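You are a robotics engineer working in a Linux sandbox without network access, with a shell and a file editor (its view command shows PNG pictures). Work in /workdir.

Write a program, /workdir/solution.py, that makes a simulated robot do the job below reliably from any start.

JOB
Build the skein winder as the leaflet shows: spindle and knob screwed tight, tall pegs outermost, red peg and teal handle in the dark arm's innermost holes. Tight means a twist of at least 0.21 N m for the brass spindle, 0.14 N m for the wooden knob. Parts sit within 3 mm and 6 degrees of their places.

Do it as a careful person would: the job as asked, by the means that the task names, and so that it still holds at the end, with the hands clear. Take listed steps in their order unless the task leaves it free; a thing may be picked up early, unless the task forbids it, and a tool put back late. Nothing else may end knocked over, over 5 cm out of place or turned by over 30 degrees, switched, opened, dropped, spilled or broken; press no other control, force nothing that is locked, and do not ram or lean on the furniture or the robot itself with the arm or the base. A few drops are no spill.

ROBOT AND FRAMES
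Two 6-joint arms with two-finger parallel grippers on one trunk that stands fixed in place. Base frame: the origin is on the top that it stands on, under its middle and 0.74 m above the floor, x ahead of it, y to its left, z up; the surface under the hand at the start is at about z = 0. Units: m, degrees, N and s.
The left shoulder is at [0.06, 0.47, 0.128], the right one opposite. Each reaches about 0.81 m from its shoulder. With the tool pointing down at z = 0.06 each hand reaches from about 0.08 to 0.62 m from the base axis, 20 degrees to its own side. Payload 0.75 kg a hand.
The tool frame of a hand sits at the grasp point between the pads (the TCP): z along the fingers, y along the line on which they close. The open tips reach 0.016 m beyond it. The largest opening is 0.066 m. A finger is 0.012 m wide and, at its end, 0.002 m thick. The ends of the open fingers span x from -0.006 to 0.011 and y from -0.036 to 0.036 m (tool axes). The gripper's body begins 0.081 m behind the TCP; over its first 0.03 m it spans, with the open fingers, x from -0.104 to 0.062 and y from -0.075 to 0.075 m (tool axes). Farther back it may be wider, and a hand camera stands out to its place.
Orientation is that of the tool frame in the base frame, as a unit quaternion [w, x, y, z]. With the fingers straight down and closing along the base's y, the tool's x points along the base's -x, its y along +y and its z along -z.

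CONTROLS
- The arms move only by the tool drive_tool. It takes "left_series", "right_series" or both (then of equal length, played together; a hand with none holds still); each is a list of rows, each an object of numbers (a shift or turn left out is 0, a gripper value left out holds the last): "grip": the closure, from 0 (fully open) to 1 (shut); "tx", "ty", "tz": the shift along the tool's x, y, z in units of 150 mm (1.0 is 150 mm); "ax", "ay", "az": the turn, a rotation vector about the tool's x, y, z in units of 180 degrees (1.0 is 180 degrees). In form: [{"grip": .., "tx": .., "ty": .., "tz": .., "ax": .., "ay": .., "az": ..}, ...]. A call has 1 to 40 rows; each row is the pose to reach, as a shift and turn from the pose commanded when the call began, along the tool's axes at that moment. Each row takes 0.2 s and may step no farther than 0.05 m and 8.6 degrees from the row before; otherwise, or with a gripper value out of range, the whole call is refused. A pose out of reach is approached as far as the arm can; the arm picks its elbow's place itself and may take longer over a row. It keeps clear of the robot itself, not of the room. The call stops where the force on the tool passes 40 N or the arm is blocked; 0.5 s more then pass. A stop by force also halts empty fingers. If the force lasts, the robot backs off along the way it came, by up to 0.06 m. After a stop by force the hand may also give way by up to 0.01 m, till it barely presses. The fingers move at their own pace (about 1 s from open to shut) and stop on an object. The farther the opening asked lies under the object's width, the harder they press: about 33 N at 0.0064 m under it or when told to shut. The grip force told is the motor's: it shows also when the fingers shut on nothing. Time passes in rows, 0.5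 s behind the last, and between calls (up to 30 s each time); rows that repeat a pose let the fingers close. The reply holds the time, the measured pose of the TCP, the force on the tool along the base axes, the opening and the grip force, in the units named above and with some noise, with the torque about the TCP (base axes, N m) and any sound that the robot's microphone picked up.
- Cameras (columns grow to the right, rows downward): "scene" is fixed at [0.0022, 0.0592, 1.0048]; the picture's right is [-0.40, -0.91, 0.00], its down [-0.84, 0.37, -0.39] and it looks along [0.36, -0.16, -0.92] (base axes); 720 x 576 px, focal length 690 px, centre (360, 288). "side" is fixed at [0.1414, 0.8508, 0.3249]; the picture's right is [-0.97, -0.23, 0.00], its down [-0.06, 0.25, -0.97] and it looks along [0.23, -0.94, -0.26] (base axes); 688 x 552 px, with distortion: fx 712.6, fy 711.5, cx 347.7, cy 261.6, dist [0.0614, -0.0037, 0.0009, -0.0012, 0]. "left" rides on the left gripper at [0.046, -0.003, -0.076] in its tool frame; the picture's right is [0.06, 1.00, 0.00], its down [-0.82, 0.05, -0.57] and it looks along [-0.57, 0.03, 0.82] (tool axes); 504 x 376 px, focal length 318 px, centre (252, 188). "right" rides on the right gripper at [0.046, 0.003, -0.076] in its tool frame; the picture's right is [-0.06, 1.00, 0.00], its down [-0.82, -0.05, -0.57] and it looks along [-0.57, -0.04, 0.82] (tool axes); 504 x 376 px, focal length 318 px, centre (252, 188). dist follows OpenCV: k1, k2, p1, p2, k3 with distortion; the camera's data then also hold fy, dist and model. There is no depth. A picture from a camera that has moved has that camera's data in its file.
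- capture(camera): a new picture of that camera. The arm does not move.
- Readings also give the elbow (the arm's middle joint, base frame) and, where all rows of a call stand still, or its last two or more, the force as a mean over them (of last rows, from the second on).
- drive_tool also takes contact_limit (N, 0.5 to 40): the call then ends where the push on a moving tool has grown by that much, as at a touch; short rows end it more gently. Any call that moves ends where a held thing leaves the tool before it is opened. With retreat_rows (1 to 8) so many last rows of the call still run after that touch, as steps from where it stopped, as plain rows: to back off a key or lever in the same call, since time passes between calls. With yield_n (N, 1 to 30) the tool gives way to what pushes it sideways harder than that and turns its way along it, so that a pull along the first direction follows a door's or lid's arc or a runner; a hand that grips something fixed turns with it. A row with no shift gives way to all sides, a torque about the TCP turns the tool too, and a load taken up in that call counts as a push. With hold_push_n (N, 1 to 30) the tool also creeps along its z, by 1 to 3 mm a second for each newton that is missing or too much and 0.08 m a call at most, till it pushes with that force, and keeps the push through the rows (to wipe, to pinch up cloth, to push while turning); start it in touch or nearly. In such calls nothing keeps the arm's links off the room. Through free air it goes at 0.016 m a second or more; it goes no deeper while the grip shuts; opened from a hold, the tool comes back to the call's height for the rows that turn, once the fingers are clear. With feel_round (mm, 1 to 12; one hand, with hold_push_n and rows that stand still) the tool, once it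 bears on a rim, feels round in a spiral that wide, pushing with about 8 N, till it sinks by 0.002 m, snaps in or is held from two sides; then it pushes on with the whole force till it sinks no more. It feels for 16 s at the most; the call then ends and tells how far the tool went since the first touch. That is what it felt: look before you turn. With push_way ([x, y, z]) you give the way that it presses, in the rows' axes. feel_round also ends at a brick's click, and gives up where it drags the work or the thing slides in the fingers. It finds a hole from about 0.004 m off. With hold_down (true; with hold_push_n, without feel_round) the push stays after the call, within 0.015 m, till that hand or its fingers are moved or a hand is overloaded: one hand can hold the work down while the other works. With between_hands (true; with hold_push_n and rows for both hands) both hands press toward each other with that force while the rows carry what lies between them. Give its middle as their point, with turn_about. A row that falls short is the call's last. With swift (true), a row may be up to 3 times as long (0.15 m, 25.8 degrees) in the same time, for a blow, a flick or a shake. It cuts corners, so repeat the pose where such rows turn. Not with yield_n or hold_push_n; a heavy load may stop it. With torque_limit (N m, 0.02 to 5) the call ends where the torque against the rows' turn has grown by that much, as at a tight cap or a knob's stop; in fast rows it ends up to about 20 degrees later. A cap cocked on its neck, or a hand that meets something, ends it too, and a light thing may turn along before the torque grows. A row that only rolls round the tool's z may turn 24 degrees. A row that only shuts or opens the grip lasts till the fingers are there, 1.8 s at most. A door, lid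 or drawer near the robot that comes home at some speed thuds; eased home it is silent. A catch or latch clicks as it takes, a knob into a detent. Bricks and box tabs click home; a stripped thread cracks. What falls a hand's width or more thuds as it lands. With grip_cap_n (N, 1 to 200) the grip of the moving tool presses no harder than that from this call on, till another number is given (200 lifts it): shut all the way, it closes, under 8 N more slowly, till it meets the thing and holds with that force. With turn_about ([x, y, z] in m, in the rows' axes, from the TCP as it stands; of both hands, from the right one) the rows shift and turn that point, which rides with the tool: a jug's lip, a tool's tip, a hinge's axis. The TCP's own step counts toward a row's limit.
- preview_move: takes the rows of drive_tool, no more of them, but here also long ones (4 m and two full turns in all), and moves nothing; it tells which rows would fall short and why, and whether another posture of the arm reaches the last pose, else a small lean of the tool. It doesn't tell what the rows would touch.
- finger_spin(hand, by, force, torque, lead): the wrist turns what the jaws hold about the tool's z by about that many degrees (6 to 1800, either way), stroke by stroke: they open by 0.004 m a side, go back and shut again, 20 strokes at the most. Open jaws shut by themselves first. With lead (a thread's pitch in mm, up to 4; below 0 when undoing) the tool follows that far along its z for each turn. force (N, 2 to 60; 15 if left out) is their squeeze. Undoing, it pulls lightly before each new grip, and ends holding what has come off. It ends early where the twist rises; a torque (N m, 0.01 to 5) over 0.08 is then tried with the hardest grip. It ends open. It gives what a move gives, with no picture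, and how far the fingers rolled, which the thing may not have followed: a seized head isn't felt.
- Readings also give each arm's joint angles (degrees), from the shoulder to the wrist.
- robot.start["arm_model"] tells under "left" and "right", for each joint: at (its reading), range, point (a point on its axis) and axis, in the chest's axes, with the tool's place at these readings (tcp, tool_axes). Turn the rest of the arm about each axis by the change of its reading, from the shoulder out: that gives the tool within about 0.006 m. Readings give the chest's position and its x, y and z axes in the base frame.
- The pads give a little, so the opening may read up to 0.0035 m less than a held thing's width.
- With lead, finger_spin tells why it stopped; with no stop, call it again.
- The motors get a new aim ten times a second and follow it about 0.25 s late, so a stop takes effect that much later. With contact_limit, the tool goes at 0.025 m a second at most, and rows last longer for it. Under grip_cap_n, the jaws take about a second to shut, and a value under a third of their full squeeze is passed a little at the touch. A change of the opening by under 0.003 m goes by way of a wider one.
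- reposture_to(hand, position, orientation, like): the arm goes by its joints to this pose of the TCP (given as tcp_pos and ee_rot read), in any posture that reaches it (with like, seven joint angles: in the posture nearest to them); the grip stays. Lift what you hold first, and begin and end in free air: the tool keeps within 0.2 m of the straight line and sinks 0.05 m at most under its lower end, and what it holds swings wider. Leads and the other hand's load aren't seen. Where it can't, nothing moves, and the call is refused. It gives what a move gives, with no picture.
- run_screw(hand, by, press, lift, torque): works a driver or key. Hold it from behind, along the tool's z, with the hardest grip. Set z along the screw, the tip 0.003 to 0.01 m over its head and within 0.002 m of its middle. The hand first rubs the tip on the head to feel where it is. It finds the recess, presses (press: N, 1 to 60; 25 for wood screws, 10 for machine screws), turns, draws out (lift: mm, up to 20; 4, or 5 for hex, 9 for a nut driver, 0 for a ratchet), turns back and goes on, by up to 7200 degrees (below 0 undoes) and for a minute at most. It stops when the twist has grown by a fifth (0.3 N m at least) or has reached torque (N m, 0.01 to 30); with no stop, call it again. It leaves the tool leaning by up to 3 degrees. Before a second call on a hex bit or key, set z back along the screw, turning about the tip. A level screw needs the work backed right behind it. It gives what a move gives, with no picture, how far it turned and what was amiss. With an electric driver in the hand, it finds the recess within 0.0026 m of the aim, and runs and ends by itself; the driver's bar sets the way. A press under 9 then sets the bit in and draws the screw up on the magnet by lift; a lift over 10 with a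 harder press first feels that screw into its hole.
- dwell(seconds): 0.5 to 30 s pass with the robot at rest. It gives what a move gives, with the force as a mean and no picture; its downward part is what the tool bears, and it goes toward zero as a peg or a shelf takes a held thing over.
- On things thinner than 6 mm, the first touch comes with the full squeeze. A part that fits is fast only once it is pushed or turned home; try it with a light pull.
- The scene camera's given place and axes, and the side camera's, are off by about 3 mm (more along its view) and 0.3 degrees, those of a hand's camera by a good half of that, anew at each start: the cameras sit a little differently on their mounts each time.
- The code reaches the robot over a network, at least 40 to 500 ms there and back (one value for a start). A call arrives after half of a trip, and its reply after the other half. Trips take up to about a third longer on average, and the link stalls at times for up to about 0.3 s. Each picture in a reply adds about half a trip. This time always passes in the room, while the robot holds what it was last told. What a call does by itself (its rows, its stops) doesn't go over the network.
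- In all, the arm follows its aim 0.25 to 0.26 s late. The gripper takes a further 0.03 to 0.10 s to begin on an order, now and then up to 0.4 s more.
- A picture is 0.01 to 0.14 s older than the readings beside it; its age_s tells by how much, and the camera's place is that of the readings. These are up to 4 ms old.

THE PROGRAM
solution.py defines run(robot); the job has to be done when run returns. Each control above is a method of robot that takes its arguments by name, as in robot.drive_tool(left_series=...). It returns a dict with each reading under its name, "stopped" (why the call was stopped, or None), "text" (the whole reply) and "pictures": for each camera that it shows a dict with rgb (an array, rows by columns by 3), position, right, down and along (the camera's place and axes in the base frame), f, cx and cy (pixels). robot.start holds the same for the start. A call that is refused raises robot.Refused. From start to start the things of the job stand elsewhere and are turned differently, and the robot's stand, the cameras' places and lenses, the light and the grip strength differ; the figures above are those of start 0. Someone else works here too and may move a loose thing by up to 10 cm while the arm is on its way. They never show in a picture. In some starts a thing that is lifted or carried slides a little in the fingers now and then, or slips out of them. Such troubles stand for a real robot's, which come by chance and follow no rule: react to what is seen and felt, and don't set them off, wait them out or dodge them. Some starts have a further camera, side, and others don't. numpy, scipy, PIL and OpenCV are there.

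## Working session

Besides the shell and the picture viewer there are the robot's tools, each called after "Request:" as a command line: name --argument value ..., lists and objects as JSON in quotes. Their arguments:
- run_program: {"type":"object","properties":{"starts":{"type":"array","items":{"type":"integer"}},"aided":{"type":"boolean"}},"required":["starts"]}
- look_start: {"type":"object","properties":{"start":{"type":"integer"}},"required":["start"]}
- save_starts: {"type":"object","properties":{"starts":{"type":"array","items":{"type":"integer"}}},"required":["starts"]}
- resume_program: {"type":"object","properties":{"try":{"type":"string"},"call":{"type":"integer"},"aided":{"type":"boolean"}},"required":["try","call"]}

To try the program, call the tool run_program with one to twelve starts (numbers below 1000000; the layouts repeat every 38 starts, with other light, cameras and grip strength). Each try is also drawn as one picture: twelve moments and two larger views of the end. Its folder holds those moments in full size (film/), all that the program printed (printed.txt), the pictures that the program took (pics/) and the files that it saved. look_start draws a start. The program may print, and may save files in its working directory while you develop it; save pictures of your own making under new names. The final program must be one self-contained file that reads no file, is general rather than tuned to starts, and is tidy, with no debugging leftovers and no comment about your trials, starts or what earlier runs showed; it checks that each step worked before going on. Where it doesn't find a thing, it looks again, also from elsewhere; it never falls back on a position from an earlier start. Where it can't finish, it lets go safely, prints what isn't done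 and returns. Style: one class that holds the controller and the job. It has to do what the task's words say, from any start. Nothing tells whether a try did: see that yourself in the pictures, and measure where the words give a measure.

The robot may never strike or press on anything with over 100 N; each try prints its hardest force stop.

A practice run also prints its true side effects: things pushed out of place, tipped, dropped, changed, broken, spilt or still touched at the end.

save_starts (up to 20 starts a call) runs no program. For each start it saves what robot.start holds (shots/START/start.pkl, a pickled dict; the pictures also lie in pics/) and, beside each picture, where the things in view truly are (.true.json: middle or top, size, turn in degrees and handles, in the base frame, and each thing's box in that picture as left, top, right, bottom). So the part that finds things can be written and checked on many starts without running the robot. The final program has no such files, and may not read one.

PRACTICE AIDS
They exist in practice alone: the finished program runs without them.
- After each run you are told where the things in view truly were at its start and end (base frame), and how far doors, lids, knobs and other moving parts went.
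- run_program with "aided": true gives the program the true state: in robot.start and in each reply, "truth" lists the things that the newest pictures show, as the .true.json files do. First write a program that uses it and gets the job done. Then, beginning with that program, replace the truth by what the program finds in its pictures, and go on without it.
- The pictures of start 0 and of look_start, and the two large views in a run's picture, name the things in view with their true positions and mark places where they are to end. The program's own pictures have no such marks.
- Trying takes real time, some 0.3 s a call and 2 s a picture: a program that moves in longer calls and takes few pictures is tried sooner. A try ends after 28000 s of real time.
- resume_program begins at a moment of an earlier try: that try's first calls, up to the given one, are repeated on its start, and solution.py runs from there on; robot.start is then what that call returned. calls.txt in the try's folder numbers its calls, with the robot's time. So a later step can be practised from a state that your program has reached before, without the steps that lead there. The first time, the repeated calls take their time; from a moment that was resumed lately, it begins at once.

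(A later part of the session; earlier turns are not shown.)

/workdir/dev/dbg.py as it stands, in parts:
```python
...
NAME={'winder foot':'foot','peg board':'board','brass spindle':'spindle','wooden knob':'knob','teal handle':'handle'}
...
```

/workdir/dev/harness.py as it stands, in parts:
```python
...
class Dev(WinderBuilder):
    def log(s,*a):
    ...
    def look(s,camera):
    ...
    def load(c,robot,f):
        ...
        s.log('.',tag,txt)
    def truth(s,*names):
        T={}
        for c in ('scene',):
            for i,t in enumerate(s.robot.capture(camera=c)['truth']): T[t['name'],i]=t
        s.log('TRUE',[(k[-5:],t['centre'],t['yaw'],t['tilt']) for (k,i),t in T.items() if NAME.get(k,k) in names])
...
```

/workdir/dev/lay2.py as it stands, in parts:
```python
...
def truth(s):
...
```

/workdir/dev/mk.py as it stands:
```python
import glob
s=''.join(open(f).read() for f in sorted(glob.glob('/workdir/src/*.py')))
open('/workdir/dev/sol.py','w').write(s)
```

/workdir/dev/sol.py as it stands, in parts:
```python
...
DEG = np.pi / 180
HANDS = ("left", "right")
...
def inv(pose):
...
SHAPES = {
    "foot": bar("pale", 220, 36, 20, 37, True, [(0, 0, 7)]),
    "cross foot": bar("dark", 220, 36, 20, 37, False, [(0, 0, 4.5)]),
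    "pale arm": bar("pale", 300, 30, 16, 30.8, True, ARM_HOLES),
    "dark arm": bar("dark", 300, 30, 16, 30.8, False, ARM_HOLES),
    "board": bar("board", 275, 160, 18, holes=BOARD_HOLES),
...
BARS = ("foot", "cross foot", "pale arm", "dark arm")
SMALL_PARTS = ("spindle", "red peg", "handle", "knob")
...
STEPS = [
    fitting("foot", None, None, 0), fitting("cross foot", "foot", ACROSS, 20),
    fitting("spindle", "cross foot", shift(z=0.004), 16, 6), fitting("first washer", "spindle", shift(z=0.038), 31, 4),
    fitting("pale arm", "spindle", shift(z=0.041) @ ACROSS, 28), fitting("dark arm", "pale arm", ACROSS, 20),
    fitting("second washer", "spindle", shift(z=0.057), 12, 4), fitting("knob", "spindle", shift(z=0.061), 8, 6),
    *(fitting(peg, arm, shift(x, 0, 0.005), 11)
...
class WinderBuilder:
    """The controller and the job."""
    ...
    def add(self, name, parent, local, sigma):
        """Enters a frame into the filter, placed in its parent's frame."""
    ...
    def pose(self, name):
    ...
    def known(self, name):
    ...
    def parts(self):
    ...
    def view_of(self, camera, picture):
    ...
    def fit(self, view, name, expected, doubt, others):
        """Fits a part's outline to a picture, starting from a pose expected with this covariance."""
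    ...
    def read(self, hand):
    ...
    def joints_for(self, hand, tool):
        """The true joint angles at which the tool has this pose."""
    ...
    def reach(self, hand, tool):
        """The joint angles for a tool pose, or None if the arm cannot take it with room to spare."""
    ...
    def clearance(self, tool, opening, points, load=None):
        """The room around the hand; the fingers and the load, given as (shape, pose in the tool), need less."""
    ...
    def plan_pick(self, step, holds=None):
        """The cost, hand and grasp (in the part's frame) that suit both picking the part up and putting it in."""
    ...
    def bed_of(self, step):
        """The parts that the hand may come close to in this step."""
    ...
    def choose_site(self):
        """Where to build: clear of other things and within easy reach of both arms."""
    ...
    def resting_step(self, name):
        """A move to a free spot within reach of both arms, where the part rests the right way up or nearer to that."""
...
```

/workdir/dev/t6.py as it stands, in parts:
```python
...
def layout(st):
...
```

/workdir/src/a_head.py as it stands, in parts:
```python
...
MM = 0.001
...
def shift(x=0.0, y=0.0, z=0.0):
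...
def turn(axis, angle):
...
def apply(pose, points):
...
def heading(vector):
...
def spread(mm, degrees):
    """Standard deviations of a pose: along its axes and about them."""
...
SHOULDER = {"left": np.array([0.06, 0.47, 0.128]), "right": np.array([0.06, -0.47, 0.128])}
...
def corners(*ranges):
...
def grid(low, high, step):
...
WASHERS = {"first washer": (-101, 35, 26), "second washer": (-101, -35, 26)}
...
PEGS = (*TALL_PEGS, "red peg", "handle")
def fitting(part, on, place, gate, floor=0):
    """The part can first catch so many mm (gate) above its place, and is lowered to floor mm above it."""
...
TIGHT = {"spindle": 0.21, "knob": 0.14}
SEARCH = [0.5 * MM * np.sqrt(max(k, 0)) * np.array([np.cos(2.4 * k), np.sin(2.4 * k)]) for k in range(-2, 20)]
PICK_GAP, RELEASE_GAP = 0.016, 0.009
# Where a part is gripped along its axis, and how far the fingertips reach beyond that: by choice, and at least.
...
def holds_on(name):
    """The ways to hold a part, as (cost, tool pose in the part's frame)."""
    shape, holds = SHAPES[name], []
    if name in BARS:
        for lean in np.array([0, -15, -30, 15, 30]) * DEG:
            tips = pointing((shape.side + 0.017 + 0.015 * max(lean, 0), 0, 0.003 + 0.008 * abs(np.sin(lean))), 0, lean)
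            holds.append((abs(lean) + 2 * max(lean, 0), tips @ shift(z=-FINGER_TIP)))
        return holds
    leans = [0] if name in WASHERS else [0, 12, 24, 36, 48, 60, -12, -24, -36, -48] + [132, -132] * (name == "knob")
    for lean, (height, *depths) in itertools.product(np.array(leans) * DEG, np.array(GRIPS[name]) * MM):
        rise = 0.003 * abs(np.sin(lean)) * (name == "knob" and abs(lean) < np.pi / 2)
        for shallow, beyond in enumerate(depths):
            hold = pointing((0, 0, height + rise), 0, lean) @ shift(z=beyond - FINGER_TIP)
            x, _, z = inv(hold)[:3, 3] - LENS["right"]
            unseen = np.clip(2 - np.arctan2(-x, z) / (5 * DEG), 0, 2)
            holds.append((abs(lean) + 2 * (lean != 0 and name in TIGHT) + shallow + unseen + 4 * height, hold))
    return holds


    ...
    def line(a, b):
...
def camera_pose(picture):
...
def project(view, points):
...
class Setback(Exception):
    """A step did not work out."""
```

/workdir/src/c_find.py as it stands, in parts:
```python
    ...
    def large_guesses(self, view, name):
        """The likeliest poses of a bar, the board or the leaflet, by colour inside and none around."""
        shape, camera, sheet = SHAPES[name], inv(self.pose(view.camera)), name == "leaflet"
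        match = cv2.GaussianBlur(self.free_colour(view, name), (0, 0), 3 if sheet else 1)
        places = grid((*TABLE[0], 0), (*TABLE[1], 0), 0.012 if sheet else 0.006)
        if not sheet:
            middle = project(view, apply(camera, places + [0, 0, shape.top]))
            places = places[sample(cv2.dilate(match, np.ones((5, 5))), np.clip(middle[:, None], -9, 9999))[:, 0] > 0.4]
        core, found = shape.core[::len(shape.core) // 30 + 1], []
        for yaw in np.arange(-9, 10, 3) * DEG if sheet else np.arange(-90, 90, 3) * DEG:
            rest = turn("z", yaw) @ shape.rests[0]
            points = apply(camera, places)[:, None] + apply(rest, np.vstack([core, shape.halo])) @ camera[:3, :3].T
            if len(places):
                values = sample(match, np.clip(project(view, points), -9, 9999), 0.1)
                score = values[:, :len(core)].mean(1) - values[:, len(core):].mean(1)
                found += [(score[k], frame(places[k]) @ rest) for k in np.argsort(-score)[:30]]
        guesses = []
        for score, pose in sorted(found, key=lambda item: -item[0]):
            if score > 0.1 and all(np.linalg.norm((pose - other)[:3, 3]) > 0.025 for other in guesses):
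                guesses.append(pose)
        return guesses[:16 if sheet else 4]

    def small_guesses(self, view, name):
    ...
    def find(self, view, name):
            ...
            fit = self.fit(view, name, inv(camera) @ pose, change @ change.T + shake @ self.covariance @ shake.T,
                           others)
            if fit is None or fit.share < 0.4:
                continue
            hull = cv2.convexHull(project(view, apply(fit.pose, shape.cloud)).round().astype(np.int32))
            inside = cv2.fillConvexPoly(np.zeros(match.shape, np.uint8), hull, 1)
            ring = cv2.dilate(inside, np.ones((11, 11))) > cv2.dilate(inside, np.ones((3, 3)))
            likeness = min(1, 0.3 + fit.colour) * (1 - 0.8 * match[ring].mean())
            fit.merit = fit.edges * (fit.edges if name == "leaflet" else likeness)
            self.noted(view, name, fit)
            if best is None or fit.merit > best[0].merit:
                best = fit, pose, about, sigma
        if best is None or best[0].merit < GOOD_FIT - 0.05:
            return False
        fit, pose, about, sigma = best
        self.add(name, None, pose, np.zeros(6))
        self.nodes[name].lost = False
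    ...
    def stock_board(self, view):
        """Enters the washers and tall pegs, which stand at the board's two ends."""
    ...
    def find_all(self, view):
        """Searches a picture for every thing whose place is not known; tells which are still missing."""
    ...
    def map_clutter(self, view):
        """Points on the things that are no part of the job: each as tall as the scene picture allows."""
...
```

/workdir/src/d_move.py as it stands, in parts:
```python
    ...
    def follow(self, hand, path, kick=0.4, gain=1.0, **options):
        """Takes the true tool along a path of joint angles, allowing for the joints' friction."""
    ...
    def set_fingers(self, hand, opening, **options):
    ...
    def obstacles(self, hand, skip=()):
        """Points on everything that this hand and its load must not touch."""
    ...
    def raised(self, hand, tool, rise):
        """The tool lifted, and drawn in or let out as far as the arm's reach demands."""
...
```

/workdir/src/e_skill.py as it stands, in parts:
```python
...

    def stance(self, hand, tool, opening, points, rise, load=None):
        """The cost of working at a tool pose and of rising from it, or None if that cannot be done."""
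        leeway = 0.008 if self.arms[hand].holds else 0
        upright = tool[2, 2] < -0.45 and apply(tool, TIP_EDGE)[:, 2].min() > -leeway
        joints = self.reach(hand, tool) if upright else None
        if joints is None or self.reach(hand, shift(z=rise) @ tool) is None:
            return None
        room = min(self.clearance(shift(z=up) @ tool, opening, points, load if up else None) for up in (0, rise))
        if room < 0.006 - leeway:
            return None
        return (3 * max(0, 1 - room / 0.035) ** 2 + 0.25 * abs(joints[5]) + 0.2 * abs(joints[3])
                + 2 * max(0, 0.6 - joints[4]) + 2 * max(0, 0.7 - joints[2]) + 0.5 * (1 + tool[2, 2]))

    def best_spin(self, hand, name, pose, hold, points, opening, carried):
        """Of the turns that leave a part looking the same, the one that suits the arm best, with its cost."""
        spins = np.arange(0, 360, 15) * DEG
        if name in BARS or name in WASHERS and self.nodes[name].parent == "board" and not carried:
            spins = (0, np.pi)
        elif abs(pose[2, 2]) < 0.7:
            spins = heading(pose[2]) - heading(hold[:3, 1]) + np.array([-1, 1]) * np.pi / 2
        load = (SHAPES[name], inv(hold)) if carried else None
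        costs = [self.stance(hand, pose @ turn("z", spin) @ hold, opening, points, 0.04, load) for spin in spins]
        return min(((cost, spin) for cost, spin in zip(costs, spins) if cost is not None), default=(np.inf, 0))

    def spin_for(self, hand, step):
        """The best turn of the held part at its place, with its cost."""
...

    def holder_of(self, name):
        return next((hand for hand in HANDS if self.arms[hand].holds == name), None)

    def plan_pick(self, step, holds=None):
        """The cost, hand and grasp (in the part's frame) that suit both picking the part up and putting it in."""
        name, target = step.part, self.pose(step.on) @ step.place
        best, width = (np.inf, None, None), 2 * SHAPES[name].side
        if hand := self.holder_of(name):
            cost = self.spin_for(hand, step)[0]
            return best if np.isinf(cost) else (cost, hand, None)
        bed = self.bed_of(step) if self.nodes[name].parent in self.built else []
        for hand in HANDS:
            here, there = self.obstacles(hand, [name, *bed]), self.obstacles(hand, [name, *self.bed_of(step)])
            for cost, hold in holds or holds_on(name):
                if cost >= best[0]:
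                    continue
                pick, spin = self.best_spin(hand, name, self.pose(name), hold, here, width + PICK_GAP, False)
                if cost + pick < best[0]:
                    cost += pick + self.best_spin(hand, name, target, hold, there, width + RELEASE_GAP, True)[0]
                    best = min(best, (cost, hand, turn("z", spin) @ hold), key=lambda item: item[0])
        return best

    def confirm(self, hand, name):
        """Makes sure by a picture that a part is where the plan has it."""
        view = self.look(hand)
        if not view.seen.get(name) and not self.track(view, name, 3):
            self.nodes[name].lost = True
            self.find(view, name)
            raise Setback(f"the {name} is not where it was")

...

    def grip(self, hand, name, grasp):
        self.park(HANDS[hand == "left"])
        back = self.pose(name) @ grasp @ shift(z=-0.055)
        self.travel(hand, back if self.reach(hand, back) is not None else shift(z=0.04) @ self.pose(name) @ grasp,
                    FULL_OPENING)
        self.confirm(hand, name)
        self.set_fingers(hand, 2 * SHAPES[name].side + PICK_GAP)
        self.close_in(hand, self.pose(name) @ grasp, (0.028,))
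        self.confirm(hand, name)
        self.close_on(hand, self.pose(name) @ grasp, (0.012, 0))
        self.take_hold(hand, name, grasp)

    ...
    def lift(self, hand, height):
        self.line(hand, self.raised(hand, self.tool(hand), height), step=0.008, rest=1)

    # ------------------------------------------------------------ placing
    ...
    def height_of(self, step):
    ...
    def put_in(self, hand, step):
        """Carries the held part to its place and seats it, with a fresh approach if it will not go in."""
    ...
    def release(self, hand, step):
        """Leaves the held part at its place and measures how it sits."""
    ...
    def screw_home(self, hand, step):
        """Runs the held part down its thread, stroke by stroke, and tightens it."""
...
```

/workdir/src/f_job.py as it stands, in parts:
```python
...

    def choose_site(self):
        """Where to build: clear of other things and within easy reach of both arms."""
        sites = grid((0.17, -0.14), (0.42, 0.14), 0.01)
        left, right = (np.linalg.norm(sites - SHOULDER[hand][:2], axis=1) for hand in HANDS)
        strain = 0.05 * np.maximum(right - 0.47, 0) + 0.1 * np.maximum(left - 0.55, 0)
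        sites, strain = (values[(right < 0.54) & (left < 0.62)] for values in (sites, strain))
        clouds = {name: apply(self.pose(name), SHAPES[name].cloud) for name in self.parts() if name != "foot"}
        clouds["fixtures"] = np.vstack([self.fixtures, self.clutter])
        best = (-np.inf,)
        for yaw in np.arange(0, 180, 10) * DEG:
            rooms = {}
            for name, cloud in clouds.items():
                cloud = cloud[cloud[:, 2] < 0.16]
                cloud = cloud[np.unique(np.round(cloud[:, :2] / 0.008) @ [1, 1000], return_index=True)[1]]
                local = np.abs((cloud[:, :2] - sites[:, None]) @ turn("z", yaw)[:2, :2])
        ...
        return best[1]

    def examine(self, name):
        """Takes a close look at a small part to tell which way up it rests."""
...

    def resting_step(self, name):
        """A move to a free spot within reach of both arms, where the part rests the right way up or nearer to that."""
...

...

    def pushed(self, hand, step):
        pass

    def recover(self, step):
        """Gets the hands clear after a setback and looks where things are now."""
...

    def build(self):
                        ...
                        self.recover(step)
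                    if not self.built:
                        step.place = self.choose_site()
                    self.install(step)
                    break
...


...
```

View /workdir/dev/v.png

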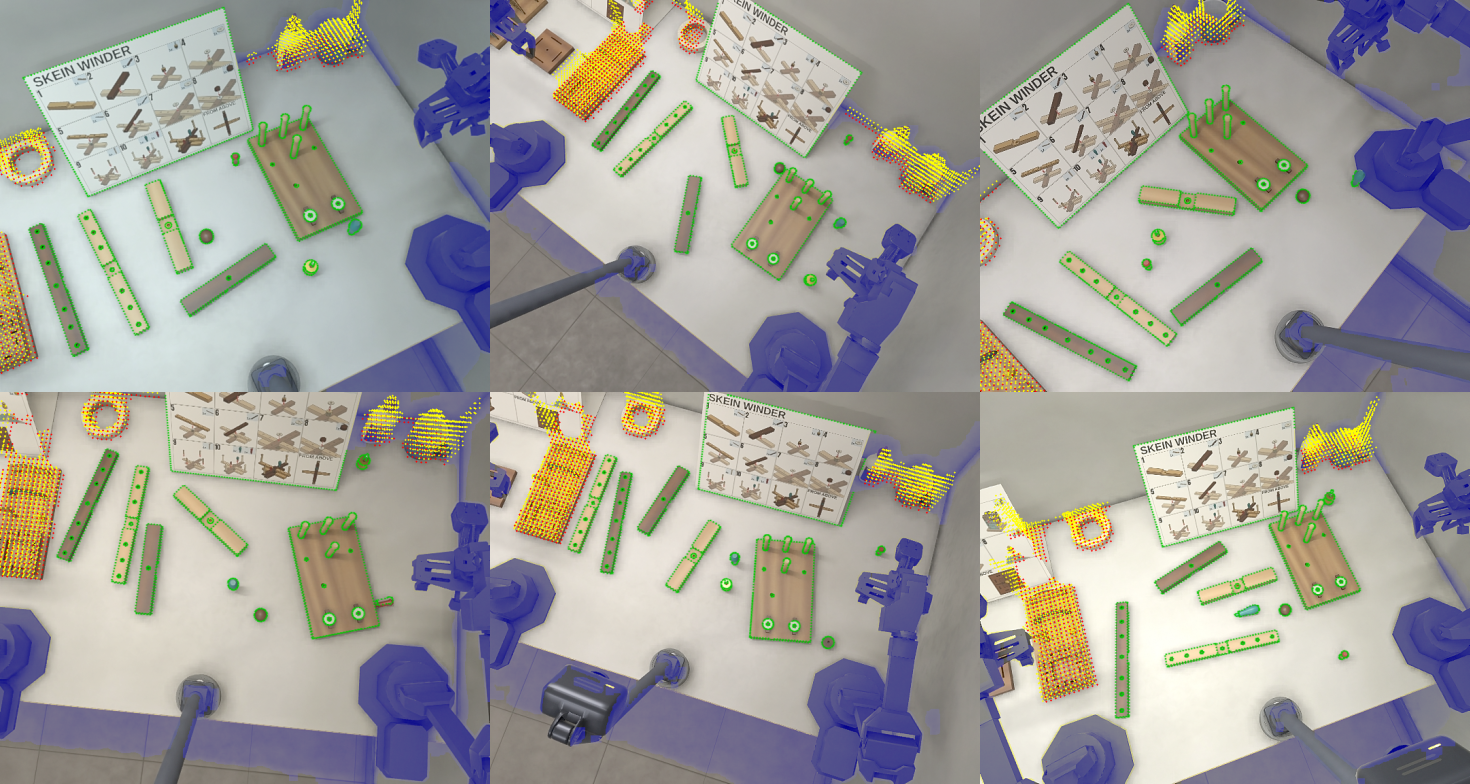

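```bash
cd /workdir/src && python3 - <<'EOF'
def sub(f, a, b, n=1):
    s=open(f).read(); assert s.count(a)>=1, (f,a); open(f,'w').write(s.replace(a,b) if n==0 else s.replace(a,b,n))
sub('c_find.py','''[:3, 3]) > 0.025 for other in guesses):
                guesses.append(pose)
        return guesses[:16 if sheet else 4]
''','''[:3, 3]) > 0.025 for other in guesses):
                guesses.append(pose)
        return guesses[:10] * 4 if sheet else guesses[:4] * 2
''')
sub('c_find.py','''(fit.edges if name == "leaflet" else likeness)''','''(fit.edges ** 3 if name == "leaflet" else likeness)''')
EOF
cd ../dev; python3 mk.py; cat > t10.py <<'EOF'
# planner feasibility on all layouts
from dbg import *
from lay2 import truth
from t6 import layout
def setup(st):
    class R: start=pickle.load(open(f'../shots/{st}/start.pkl','rb'))
    b=WinderBuilder(R); v=b.view_of('scene',R.start['pictures']['scene']); b.find_all(v); b.map_clutter(v)
    P=layout(st); T={NAME.get(t['name'],t['name']):t for t in truth(st)}
    if not b.known('board'):
        b.add('board',None,P['board'],spread(1,1)); b.stock_board(v)
    for n in BARS+SMALL_PARTS:
        if n not in P: continue
        t=T[n]
        if n in BARS or t['tilt']==0: b.add(n,None,shift(z=max(t['foot_top_z'][0],0))@P[n] if n in SMALL_PARTS else P[n],spread(1,1)); b.nodes[n].lost=False
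        elif t['tilt']==180: b.add(n,None,P[n]@SHAPES[n].rests[1],spread(1,1))
    b.clutter=b.clutter[(b.clutter[:,0]>.45)|(b.clutter[:,1]>.35)]
    for h in HANDS: b.arms[h].opening=.066
    return b
def lean(g): return int(round(np.arccos(np.clip(-g[2,2],-1,1))/DEG*np.sign(-g[2,0]+1e-9)))
if __name__=='__main__':
  for st in [int(a) for a in sys.argv[1:]] or range(38):
    b=setup(st); out=[]; t0=time.time()
    miss=[n for n in SHAPES if not b.known(n)]
    if set(miss)-{'leaflet'}: print(st,'missing',miss); continue
    STEPS[0].place=b.choose_site()
    for s in STEPS:
        n=s.part
        for k in range(4):
            c,h,g=b.plan_pick(s,holds_on(n)[:1] if n=='knob' else None)
            if h: break
            m=b.resting_step(n); c,h,g=b.plan_pick(m)
            out.append(f'{n[:2]+n[-1]}:rest{h and h[0]}{h and lean(g)}/{c:.1f}')
            if not h: break
            b.add(n,None,m.place,spread(1,1))
        if not h or c>2.2: out.append(f'{n[:2]+n[-1]}:{h and h[0]}{h and lean(g)}/{c:.1f}')
        b.add(n,s.on,s.place,spread(.3,.3)); b.built.append(n)
    print(st,miss or '',' '.join(out),'%.0fs'%(time.time()-t0),flush=True)
EOF
(python3 t10.py $(seq 0 2 37) > a.txt 2>&1 &  python3 t10.py $(seq 1 2 37) > b.txt 2>&1; wait); sort -n a.txt b.txt
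```

```text
0  crt:restNoneNone/inf crt:NoneNone/inf 9s
1   6s
2  knb:restr-132/7.2 knb:restNoneNone/inf knb:NoneNone/inf ta2:r-36/2.2 17s
3  hae:restNoneNone/inf hae:NoneNone/inf 9s
4   9s
5  knb:restr-24/4.4 reg:r36/3.8 20s
6   8s
7  spe:r60/6.8 7s
8   9s
9  spe:r60/5.2 9s
10   8s
11   7s
12   7s
13   12s
14  knb:restr24/4.5 hae:l24/2.3 25s
15  knb:restr24/3.9 22s
16  crt:l0/2.3 12s
17   10s
18  ser:restNoneNone/inf ser:NoneNone/inf 7s
19  spe:r-36/4.5 reg:restNoneNone/inf reg:NoneNone/inf 13s
20  knb:restr24/4.3 18s
21  pam:l0/2.3 knb:restr24/2.7 11s
22  spe:r-24/2.6 6s
23  ser:restNoneNone/inf ser:NoneNone/inf 10s
24  knb:r0/2.5 11s
25  fot:l-30/3.9 12s
26   10s
27 ['leaflet'] hae:r36/3.6 20s
28  ser:restNoneNone/inf ser:NoneNone/inf 9s
29  dam:restl-15/2.3 ser:restNoneNone/inf ser:NoneNone/inf 15s
30  fir:restNoneNone/inf fir:NoneNone/inf ser:restNoneNone/inf ser:NoneNone/inf 7s
31   7s
32   11s
33  spe:r12/2.7 fir:restNoneNone/inf fir:NoneNone/inf ser:restNoneNone/inf ser:NoneNone/inf 7s
34  spe:r60/5.3 knb:restr24/3.6 13s
35   11s
36 ['leaflet'] pam:l30/3.1 dam:restl0/1.4 20s
37  knb:restr-132/7.0 knb:restNoneNone/inf knb:NoneNone/inf 31s
```

```bash
cd /workdir/dev; cat > t11.py <<'EOF'
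from t10 import *
import collections
def why(b,hand,name,pose,hold,opening,carried,skip):
    spins=np.arange(0,360,15)*DEG
    if name in BARS or name in WASHERS and not carried: spins=(0,np.pi)
    elif abs(pose[2,2])<.7: spins=heading(pose[2])-heading(hold[:3,1])+np.array([-1,1])*np.pi/2
    R=[]
    for s in spins:
        tool=pose@turn('z',s)@hold
        if tool[2,2]>-.45: R.append((0,'flat')); continue
        z=apply(tool,TIP_EDGE)[:,2].min()
        if z<0: R.append((1,'tip%.0f'%(z/MM))); continue
        bad=[t for t in (tool,shift(z=.04)@tool) if b.reach(hand,t) is None]
        if bad:
            q=b.joints_for(hand,bad[0]); k=np.flatnonzero((q<JOINT_LOW)|(q>JOINT_HIGH)); R.append((2,'j'+','.join('%d=%.0f'%(i,q[i]/DEG) for i in k))); continue
        C={n:apply(b.pose(n),SHAPES[n].cloud) for n in b.parts() if n!=name and n not in skip}; C['fix']=b.fixtures; C['clut']=np.vstack([b.clutter,[[9,9,9]]])
        rooms={n:min(b.clearance(shift(z=up)@tool,opening,c,(SHAPES[name],inv(hold)) if carried and up else None) for up in (0,.04)) for n,c in C.items()}
        n=min(rooms,key=rooms.get); R.append((3+rooms[n],'%s:%.0f'%(n[:2]+n[-1],rooms[n]/MM)))
    return '/'.join(r[1] for r in sorted(R,reverse=True)[:2 if len(R)==2 else 1])
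for a in sys.argv[1:]:
    st,name=a.split(':'); b=setup(int(st)); STEPS[0].place=b.choose_site()
    for s in STEPS:
        if s.part==name: break
        b.add(s.part,s.on,s.place,spread(.3,.3)); b.built.append(s.part)
    if name=='knob' and b.pose(name)[2,2]<-.7: b.add(name,None,b.resting_step(name).place,spread(1,1)); s=b.resting_step(name)
    print(a,b.pose(name)[:3,3],b.pose(name)[:3,2],'site',STEPS[0].place[:2,3],'%.0f'%(heading(STEPS[0].place[:3,0])/DEG))
    w=2*SHAPES[name].side
    for hand in HANDS:
        if np.linalg.norm(b.pose(name)[:2,3]-SHOULDER[hand][:2])>.72: continue
        o=[]
        for c,h in holds_on(name)[:: 1 if name in BARS or name in WASHERS else 1][(0 if name in BARS or name in WASHERS else 1)::(1 if name in BARS or name in WASHERS else 2)]:
            p=why(b,hand,name,b.pose(name),h,w+PICK_GAP,False,[])
            if p!='flat/flat': o.append(f"[{lean(h)} {p} > {why(b,hand,name,b.pose(s.on)@s.place,h,w+RELEASE_GAP,True,b.bed_of(s))}]")
        print('  ',hand,' '.join(o))
EOF
python3 t11.py "0:cross foot" 2:knob 3:handle "19:red peg" "18:second washer" "23:second washer" "28:second washer" "29:second washer" "30:first washer" "33:first washer" 7:spindle 9:spindle
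```

```text
0:cross foot [ 0.23 -0.    0.  ] [0. 0. 1.] site [ 0.17 -0.04] 40
   left [0 fot:4/j5=-171 > fix:41/spe:30] [-15 fot:4/j5=-167 > fix:25/j1=71,2=12] [-30 fot:5/j1=73,2=12,4=126 > fix:8/j1=73,2=12,4=123] [15 fot:4/j5=-172 > fix:48/spe:43] [30 fot:4/j5=-173 > fix:38/spe:34]
   right [0 fot:5/fot:4 > fix:41/spe:30] [-15 fot:5/fot:4 > fix:25/spe:13] [-30 fot:5/j1=73,2=12,4=123 > fix:8/spe:1] [15 fot:5/fot:4 > fix:48/spe:43] [30 fot:4/fot:4 > fix:38/spe:34]
2:knob [0.4  0.02 0.01] [-0.5   0.87  0.  ] site [0.17 0.04] 70
   left [36 j4=11/flat > fot:48] [48 j4=10/flat > fot:26] [60 j5=-166/flat > fot:3] [-36 j4=11/flat > fot:24] [-48 j4=10/flat > fot:-5] [132 j1=75,2=12,4=135,5=-172/flat > flat] [-132 j1=75,2=12,4=135/flat > flat]
   right [36 j1=78,2=12/flat > dam:19] [48 j1=75,2=12/flat > dam:7] [60 j1=72,2=12/flat > fot:3] [-36 j1=78,2=12/flat > dam:23] [-48 j1=75,2=12/flat > fot:-5] [132 hae:19/flat > flat] [-132 fot:15/flat > flat]
3:handle [0.29 0.02 0.01] [-0.05 -0.99  0.13] site [ 0.36 -0.02] 90
   left [24 j1=79,2=12,4=142/flat > ta2:40] [36 j1=76,2=12,4=135/flat > ta2:22] [48 j1=73,2=12,4=126/flat > ta2:8] [60 j1=71,2=12/flat > ta2:8] [-24 j1=79,2=12,4=142/flat > ta2:42] [-36 j1=76,2=12,4=135/flat > ta2:30] [-48 j1=73,2=12,4=126/flat > ta2:10]
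   right [24 fot:-27/flat > reg:47] [36 bod:-11/flat > reg:29] [48 dam:4/flat > reg:13] [60 ta4:-3/flat > ta1:8] [-24 pam:-11/flat > ta3:44] [-36 pam:-11/flat > ta1:30] [-48 pam:-1/flat > reg:11]
19:red peg [ 0.25 -0.39  0.01] [ 0.27 -0.96  0.08] site [0.18 0.04] 160
   right [24 fot:-79/flat > ta2:48] [36 fot:-59/flat > ta2:48] [48 fot:-30/flat > ta4:15] [60 fot:-4/flat > ta1:8] [-24 fot:-87/flat > ta1:42] [-36 fot:-70/flat > ta1:26] [-48 fot:-43/flat > ta4:12]
18:second washer [ 0.21 -0.29  0.03] [0. 0. 1.] site [ 0.24 -0.04] 40
   right [0 j/j > bod:60] [0 j/j > bod:60]
23:second washer [ 0.22 -0.33  0.03] [0. 0. 1.] site [ 0.22 -0.04] 10
   right [0 j/j > bod:60] [0 j/j > bod:60]
28:second washer [ 0.2  -0.3   0.03] [-0.  0.  1.] site [ 0.17 -0.04] 130
   right [0 j/j > bod:60] [0 j/j > bod:60]
29:second washer [ 0.14 -0.26  0.03] [-0. -0.  1.] site [ 0.22 -0.  ] 20
   right [0 j/j > bod:60] [0 j/j > bod:60]
30:first washer [ 0.16 -0.29  0.03] [-0.  0.  1.] site [ 0.17 -0.05] 20
   right [0 j/j > pam:60] [0 j/j > pam:60]
33:first washer [ 0.19 -0.29  0.03] [ 0. -0.  1.] site [ 0.3  -0.06] 70
   right [0 j/j > pam:60] [0 j/j > pam:60]
7:spindle [ 0.31 -0.39  0.01] [-0.02 -1.    0.  ] site [ 0.26 -0.04] 40
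   right [36 fot:-51/flat > pam:60] [48 fot:-24/flat > pam:50] [60 fot:5/flat > pam:27] [-36 fot:-61/flat > pam:48] [-48 fot:-37/flat > pam:19]
9:spindle [ 0.29 -0.11  0.01] [0.17 0.99 0.  ] site [ 0.17 -0.01] 130
   left [36 fot:-16/flat > pam:60] [48 fot:13/flat > pam:50] [60 hae:18/flat > pam:27] [-36 crt:8/flat > pam:48] [-48 hae:13/flat > pam:19]
   right [36 j1=78,2=12,4=142/flat > pam:60] [48 j4=126/flat > pam:50] [60 hae:18/flat > pam:27] [-36 j1=78,2=12,4=142/flat > pam:48] [-48 j4=126/flat > pam:19]
```

```bash
cd /workdir/dev; cat > t12.py <<'EOF'
from dbg import *
ims=[]
for st in (0,5,19,3,8,29):
    R=pickle.load(open(f'../shots/{st}/start.pkl','rb')); p=R['pictures']['scene']
    v=SimpleNamespace(focal=p['f'],centre=np.array([p['cx'],p['cy']])-.5); C=inv(camera_pose(p))
    xs,ys=np.meshgrid(np.arange(.8,-.1,-.002),np.arange(-.3,-.7,-.002),indexing='ij')
    px=project(v,apply(C,np.stack([xs,ys,0*xs],-1))).astype(np.float32)
    im=cv2.remap(p['rgb'][...,::-1].copy(),px,None,cv2.INTER_LINEAR); im=(255*(im/255)**.6).astype(np.uint8)
    for y in (-.56,-.58,-.6,-.62,-.64): im[::12,int(round((-.3-y)/.002))]=(0,0,255) if y==-.6 else (0,255,0)
    ims.append(im)
cv2.imwrite('v.png',cv2.resize(np.hstack(ims),None,fx=1.25,fy=1.25))
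EOF
python3 t12.py
```

```text
(no output)
```

View /workdir/dev/v.png

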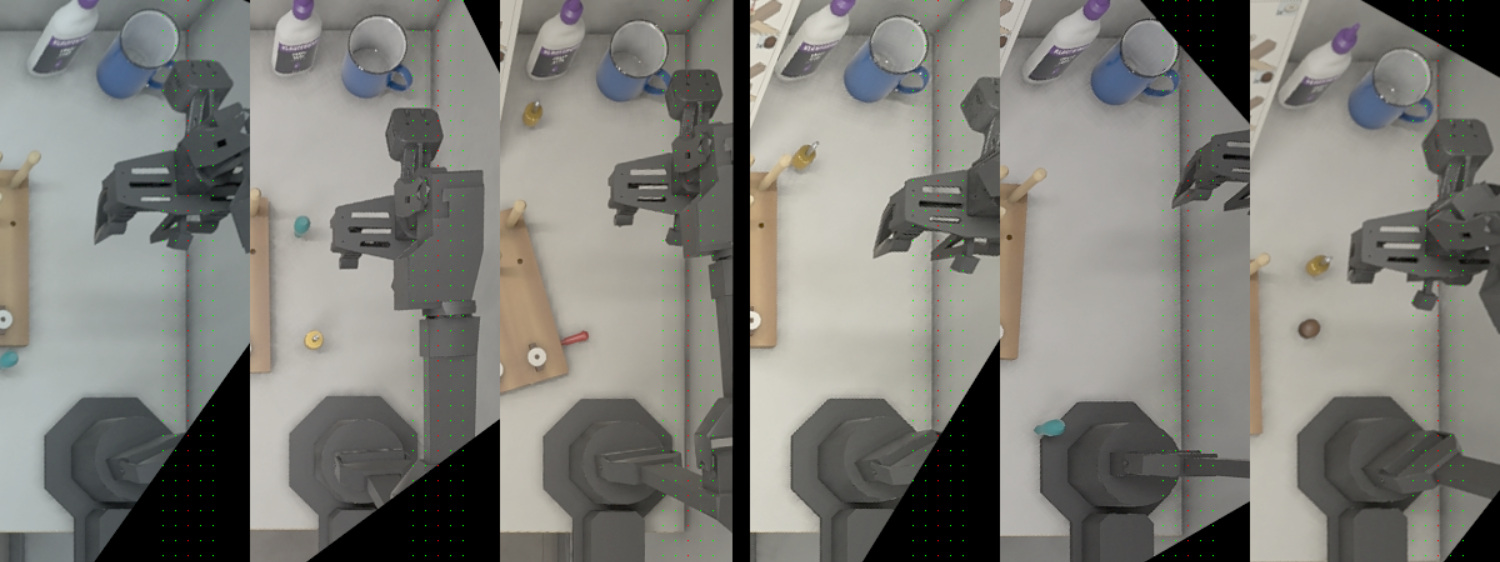

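View /workdir/runs/025_start8/film.png

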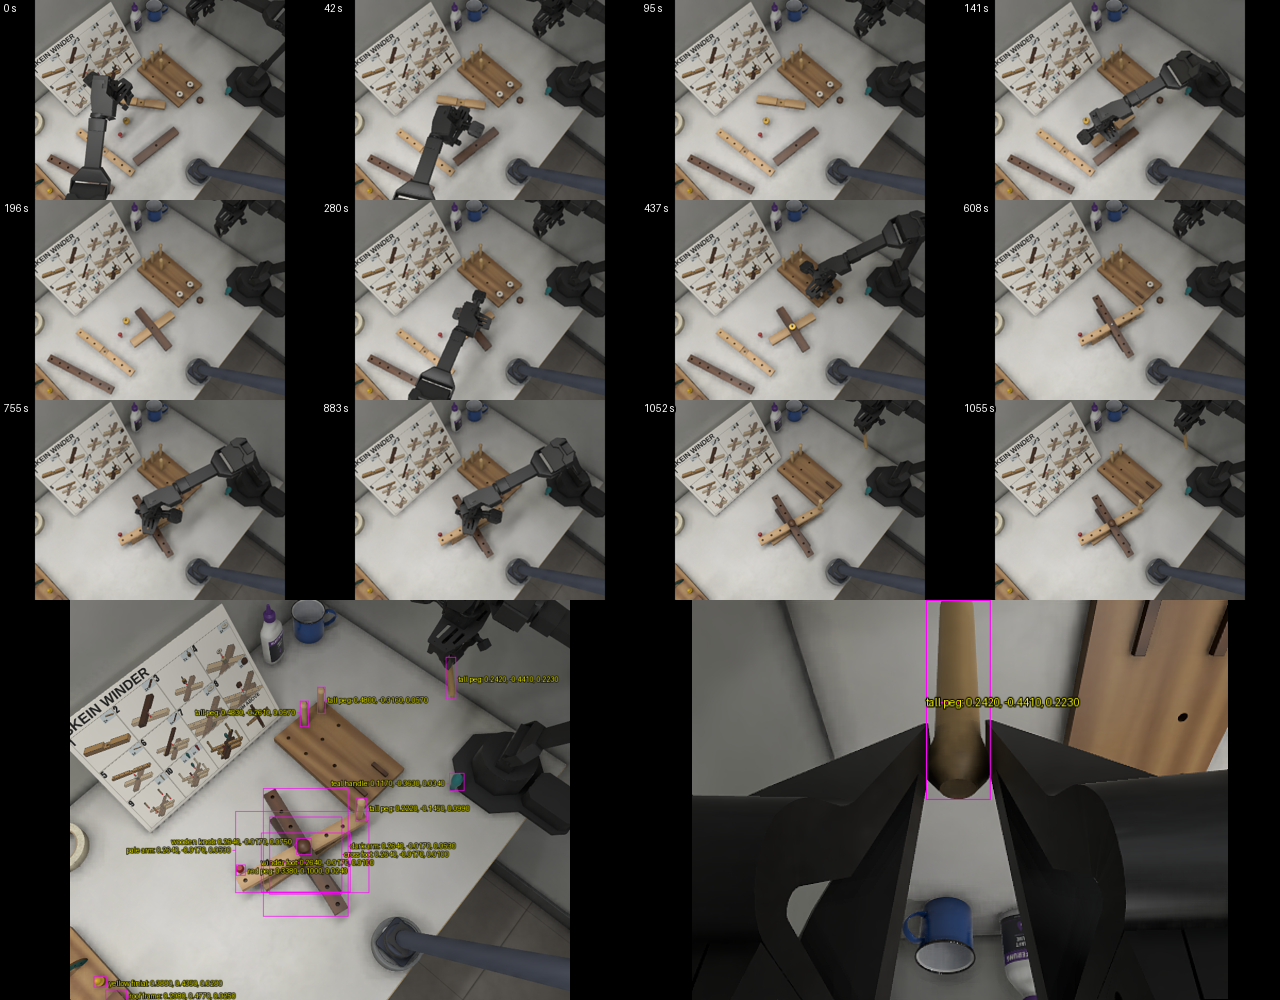

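```bash
cd /workdir/src && python3 - <<'EOF'
def sub(f, a, b, n=1):
    s=open(f).read(); assert s.count(a)>=1, (f,a); open(f,'w').write(s.replace(a,b) if n==0 else s.replace(a,b,n))
def between(f,a,b,new):
    s=open(f).read(); i=s.index(a); j=s.index(b,i); open(f,'w').write(s[:i]+new+s[j:])
sub('d_move.py','> 0.21','> 0.3')
sub('a_head.py','PICK_GAP, RELEASE_GAP = 0.016, 0.009','WIDE_GAP, NARROW_GAP = 0.016, 0.009')
sub('a_head.py','''[0, 12, 24, 36, 48, 60, -12, -24, -36, -48] + [132, -132] * (name == "knob")''','''[0, *range(-96, 0, 12), *range(12, 97, 12)] + [132, -132] * (name == "knob")''')
sub('e_skill.py','RELEASE_GAP','NARROW_GAP',0)
sub('e_skill.py','''    def stance(self, hand, tool, opening, points, rise, load=None):''','''    def stance(self, hand, tool, opening, points, load=None):''')
sub('e_skill.py','''self.reach(hand, shift(z=rise) @ tool) is None''','''self.reach(hand, shift(z=0.025) @ tool) is None''')
sub('e_skill.py','''load if up else None) for up in (0, rise))''','''load) for up in (0, 0.04))''')
sub('e_skill.py','''opening, points, 0.04, load)''','''opening, points, load)''')
between('e_skill.py','    def holder_of','    def confirm','''    def holder_of(self, name):
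        return next((hand for hand in HANDS if self.nodes[name].parent == hand + " tool"), None)

    def plan_pick(self, step):
        """The hand, grasp (in the part's frame) and opening that suit both picking the part up and putting it in."""
        name, target = step.part, self.pose(step.on) @ step.place
        if hand := self.holder_of(name):
            return SimpleNamespace(cost=self.spin_for(hand, step)[0], hand=hand, grasp=None)
        best, width, parent = SimpleNamespace(cost=np.inf), 2 * SHAPES[name].side, self.nodes[name].parent
        from_above = step.on and (name == "knob" or name == "spindle" and parent == step.on)
        for hand in HANDS:
            here = self.obstacles(hand, [name, *(self.bed_of(step) if parent in self.built else [])])
            there = self.obstacles(hand, [name, *self.bed_of(step)])
            for gap, (cost, hold) in itertools.product((WIDE_GAP, NARROW_GAP), holds_on(name)[:1 if from_above else None]):
                cost += 1.5 * (gap == NARROW_GAP)
                if cost < best.cost:
                    pick, spin = self.best_spin(hand, name, self.pose(name), hold, here, width + gap, False)
                    cost += pick
                if cost < best.cost:
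                    cost += self.best_spin(hand, name, target, hold, there, width + NARROW_GAP, True)[0]
                if cost < best.cost:
                    best = SimpleNamespace(cost=cost, hand=hand, grasp=turn("z", spin) @ hold, opening=width + gap)
        return best

''')
sub('e_skill.py','''    def grip(self, hand, name, grasp):
''','''    def grip(self, name, plan):
        hand, grasp = plan.hand, plan.grasp
''')
sub('e_skill.py','''self.set_fingers(hand, 2 * SHAPES[name].side + PICK_GAP)''','''self.set_fingers(hand, plan.opening)''')
sub('e_skill.py','''        self.line(hand, self.raised(hand, self.tool(hand), height), step=0.008, rest=1)
''','''        """Raises the hand, at first straight up."""
        start = self.tool(hand)
        poses = [shift(z=rise) @ start for rise in (0.007, 0.014, 0.021)] + [self.raised(hand, start, height)]
        self.follow(hand, [self.joints_for(hand, pose) for pose in poses], step=0.01, rest=1)
''')
between('f_job.py','    def choose_site','    def examine','''    def crowding(self, sites, yaw, boxes, clouds):
        """How much level boxes (half lengths), centred at each of the sites, would crowd these things."""
        total = 0
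        for cloud in clouds:
            cloud = cloud[cloud[:, 2] < 0.16]
            cloud = cloud[np.unique(np.round(cloud[:, :2] / 0.008) @ [1, 1000], return_index=True)[1]]
            local = np.abs((cloud[:, :2] - sites[:, None]) @ turn("z", yaw)[:2, :2])
            room = np.min([np.linalg.norm(np.maximum(local - box, 0), axis=2).min(1) for box in boxes], 0)
            total += np.maximum(0.03 - room, 0) ** 2 / 0.03
        return total

    def clouds(self, names):
        return [apply(self.pose(name), SHAPES[name].cloud) for name in names if self.known(name)]

    def arm_crowding(self, sites, yaw):
        """How much the winder's arms would crowd what is still about when they go on."""
        clouds = self.clouds(("leaflet", "second washer", "knob", *PEGS)) + [np.vstack([self.fixtures, self.clutter])]
        return self.crowding(sites, yaw, [(0.165, 0.03), (0.03, 0.165)], clouds)

    def choose_site(self):
        """Where to build: clear of other things and within easy reach of both arms."""
        sites = grid((0.17, -0.14), (0.42, 0.14), 0.01)
        left, right = (np.linalg.norm(sites - SHOULDER[hand][:2], axis=1) for hand in HANDS)
        strain = 0.05 * np.maximum(right - 0.47, 0) + 0.1 * np.maximum(left - 0.55, 0)
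        sites, strain = (values[(right < 0.54) & (left < 0.62)] for values in (sites, strain))
        yaws, feet = np.arange(0, 180, 10) * DEG, [(0.11, 0.018), (0.018, 0.11)]
        strain += np.min([self.arm_crowding(sites, yaw) for yaw in yaws[:9]], 0)
        others = self.clouds(SHAPES.keys() - {"foot", "cross foot"}) + [np.vstack([self.fixtures, self.clutter])]
        fingers = [apply(self.pose("cross foot"), corners((side * 25, side * 45), (-30, 30), (0,))) for side in (-1, 1)]
        costs = np.array([strain + self.crowding(sites, yaw, feet, others)
                          + self.crowding(sites, yaw, feet[:1], self.clouds(["cross foot"]) + fingers) for yaw in yaws])
        yaw, site = np.unravel_index(costs.argmin(), costs.shape)
        return shift(*sites[site]) @ turn("z", yaws[yaw])

    def choose_heading(self):
        """The pose of the pale arm on the spindle: over the foot, unless another heading leaves more room."""
        foot, spindle = self.pose("foot"), self.pose("spindle")
        yaw = min(np.arange(-90, 90, 10) * DEG, key=lambda yaw: 0.002 * abs(np.sin(2 * yaw)) + 1e-4 * abs(yaw)
                  + self.arm_crowding(foot[None, :2, 3], heading(foot[:3, 0]) + yaw)[0])
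        return shift(z=0.041) @ turn("z", heading(foot[:3, 0]) - heading(spindle[:3, 0]) + yaw)

''')
between('f_job.py','    def resting_step','    def pushed','''    def resting_step(self, step):
        """A move to a free spot on the table from which the part is easier to put in, or nearer the right way up."""
        name, node = step.part, self.nodes[step.part]
        points, spots = self.obstacles(HANDS[0], [name]), grid((0.14, -0.36), (0.44, 0.36), 0.02)
        room = np.array([np.linalg.norm(points[:, :2] - spot, axis=1).min() for spot in spots])
        chosen = []
        for spot in spots[np.argsort(0.15 * np.abs(spots[:, 1]) - room)]:
            if len(chosen) < 5 and all(np.linalg.norm(spot - other) > 0.09 for other in chosen):
                chosen.append(spot)
        steady = name in BARS or name in WASHERS or name == "knob" and self.pose(name)[2, 2] > -0.7
        rest = SHAPES[name].rests[0 if steady else -1]

        def effort(move):
            cost, kept = self.plan_pick(move).cost, (node.parent, node.local)
            if np.isfinite(cost):
                node.parent, node.local = None, move.place
                stand_up = fitting(name, None, shift(*move.place[:2, 3]), 0)
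                cost += min(self.plan_pick(stand_up if name == "knob" and not steady else step).cost, 30)
                node.parent, node.local = kept
            return cost

        yaws = np.arange(0, 360, 360 if steady and name not in BARS else 45) * DEG
        return min((fitting(name, None, shift(*spot) @ turn("z", yaw) @ rest, 0) for spot in chosen for yaw in yaws),
                   key=effort)

    def fetch(self, step):
        """Picks the part up so that it can be put in, by way of a rest on the table if need be; tells the hand."""
        name = step.part
        for _ in range(4):
            if name in SMALL_PARTS and self.nodes[name].parent is None:
                self.examine(name)
            move, plan = step, self.plan_pick(step)
            if np.isinf(plan.cost):
                move = self.resting_step(step)
                plan = self.plan_pick(move)
            if np.isinf(plan.cost):
                break
            self.plan_note(name, plan, move is step)
            if plan.grasp is not None:
                self.grip(name, plan)
                self.lift(plan.hand, 0.035)
                self.look(plan.hand)
            if move is step:
                return plan.hand
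            self.put_in(plan.hand, move)
            self.release(plan.hand, move)
        raise Setback(f"the {name} cannot be picked up")

    def plan_note(self, *a):
        pass

    def install(self, step):
        name = step.part
        if name in ("foot", "pale arm"):
            step.place = self.choose_site() if name == "foot" else self.choose_heading()
        hand = self.fetch(step)
        self.put_in(hand, step)
        if name in TIGHT:
            if self.tool(hand)[2, 2] > -0.99:
                self.release(hand, fitting(name, step.on, step.place @ shift(z=self.height_of(step)), 0))
                plan = self.plan_pick(step)
                self.grip(name, plan)
                hand = plan.hand
            self.screw_home(hand, step)
        self.release(hand, step)
        if step.on:
            self.add(name, step.on, step.place @ step.spin, spread(0.3, 0.3))
        self.built.append(name)

''')
between('f_job.py','    def pushed','    def recover','')
sub('f_job.py','''                    if not self.built:
                        step.place = self.choose_site()
''','')
EOF
cd ../dev; python3 mk.py; python3 - <<'EOF'
s=open('harness.py').read()
s=s.replace("    def truth(s,*names):","""    def plan_note(s,name,p,direct):
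        g=p.grasp
        s.log('PART',name,p.hand[0],'held' if g is None else '%.0f z%.0f g%.0f'%(np.arccos(np.clip(-g[2,2],-1,1))/DEG*np.sign(-g[2,0]),g[2,3]/MM,(p.opening-2*SHAPES[name].side)/MM),'c%.1f'%p.cost,'' if direct else 'REST')
    def truth(s,*names):""")
open('harness.py','w').write(s)
s=open('t10.py').read()
a=s.index("    STEPS[0].place=b.choose_site()")
s=s[:a]+'''    STEPS[0].place=b.choose_site()
    D=lambda p: f'{p.hand[0]}{lean(p.grasp)}{"n" if p.opening<2*SHAPES[n].side+.01 else ""}/{p.cost:.1f}' if p.cost<99 else 'NONE'
    for s in STEPS:
        n=s.part
        if n=='pale arm': s.place=b.choose_heading()
        for k in range(4):
            p=b.plan_pick(s)
            if p.cost<99: break
            m=b.resting_step(s); p=b.plan_pick(m)
            out.append(f'{n[:2]+n[-1]}:rest_{D(p)}')
            if p.cost>99: break
            b.add(n,None,m.place,spread(1,1))
        if p.cost>2.3: out.append(f'{n[:2]+n[-1]}:{D(p)}')
        b.add(n,s.on,s.place,spread(.3,.3)); b.built.append(n)
    if out or miss: print(st,miss or '',' '.join(out),'%.0fs'%(time.time()-t0),flush=True)
'''
open('t10.py','w').write(s)
EOF
(python3 t10.py $(seq 0 2 37) > a.txt 2>&1 &  python3 t10.py $(seq 1 2 37) > b.txt 2>&1; wait); sort -n a.txt b.txt
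```

```text
2  pam:l-15/2.5 knb:rest_r-132/7.3 knb:rest_l-36/4.8 25s
3  fot:rest_r0/0.3 fot:rest_r0/0.4 fot:rest_r0/0.4 fot:rest_r0/0.4 crt:rest_l0/0.7 crt:rest_l0/0.0 crt:rest_l0/0.0 crt:rest_l0/0.0 spe:r0/3.2 hae:rest_NONE hae:NONE 71s
5  knb:rest_r-24/4.7 reg:r36/3.6 33s
7  spe:r60/6.8 10s
9  spe:r60/5.2 11s
14  knb:rest_r24/5.0 34s
15  knb:rest_r24/3.7 23s
19  spe:r-24/4.5 reg:rest_r-84/3.3 reg:r-36/4.0 17s
21  knb:rest_r24/2.7 13s
22  spe:r-12/2.4 8s
24  knb:r0/2.5 10s
25  fot:l-30/3.9 9s
27 ['leaflet'] hae:r36/3.6 16s
29  dam:l-15/2.5 8s
30  ser:rest_NONE ser:NONE 5s
33  spe:r12/2.7 9s
34  spe:r60/5.3 knb:rest_r36/4.6 15s
36 ['leaflet'] spe:l12/2.6 pam:rest_l0/0.2 dam:l15n/4.3 25s
37  knb:rest_r-132/7.4 knb:rest_l-36/4.8 39s
```

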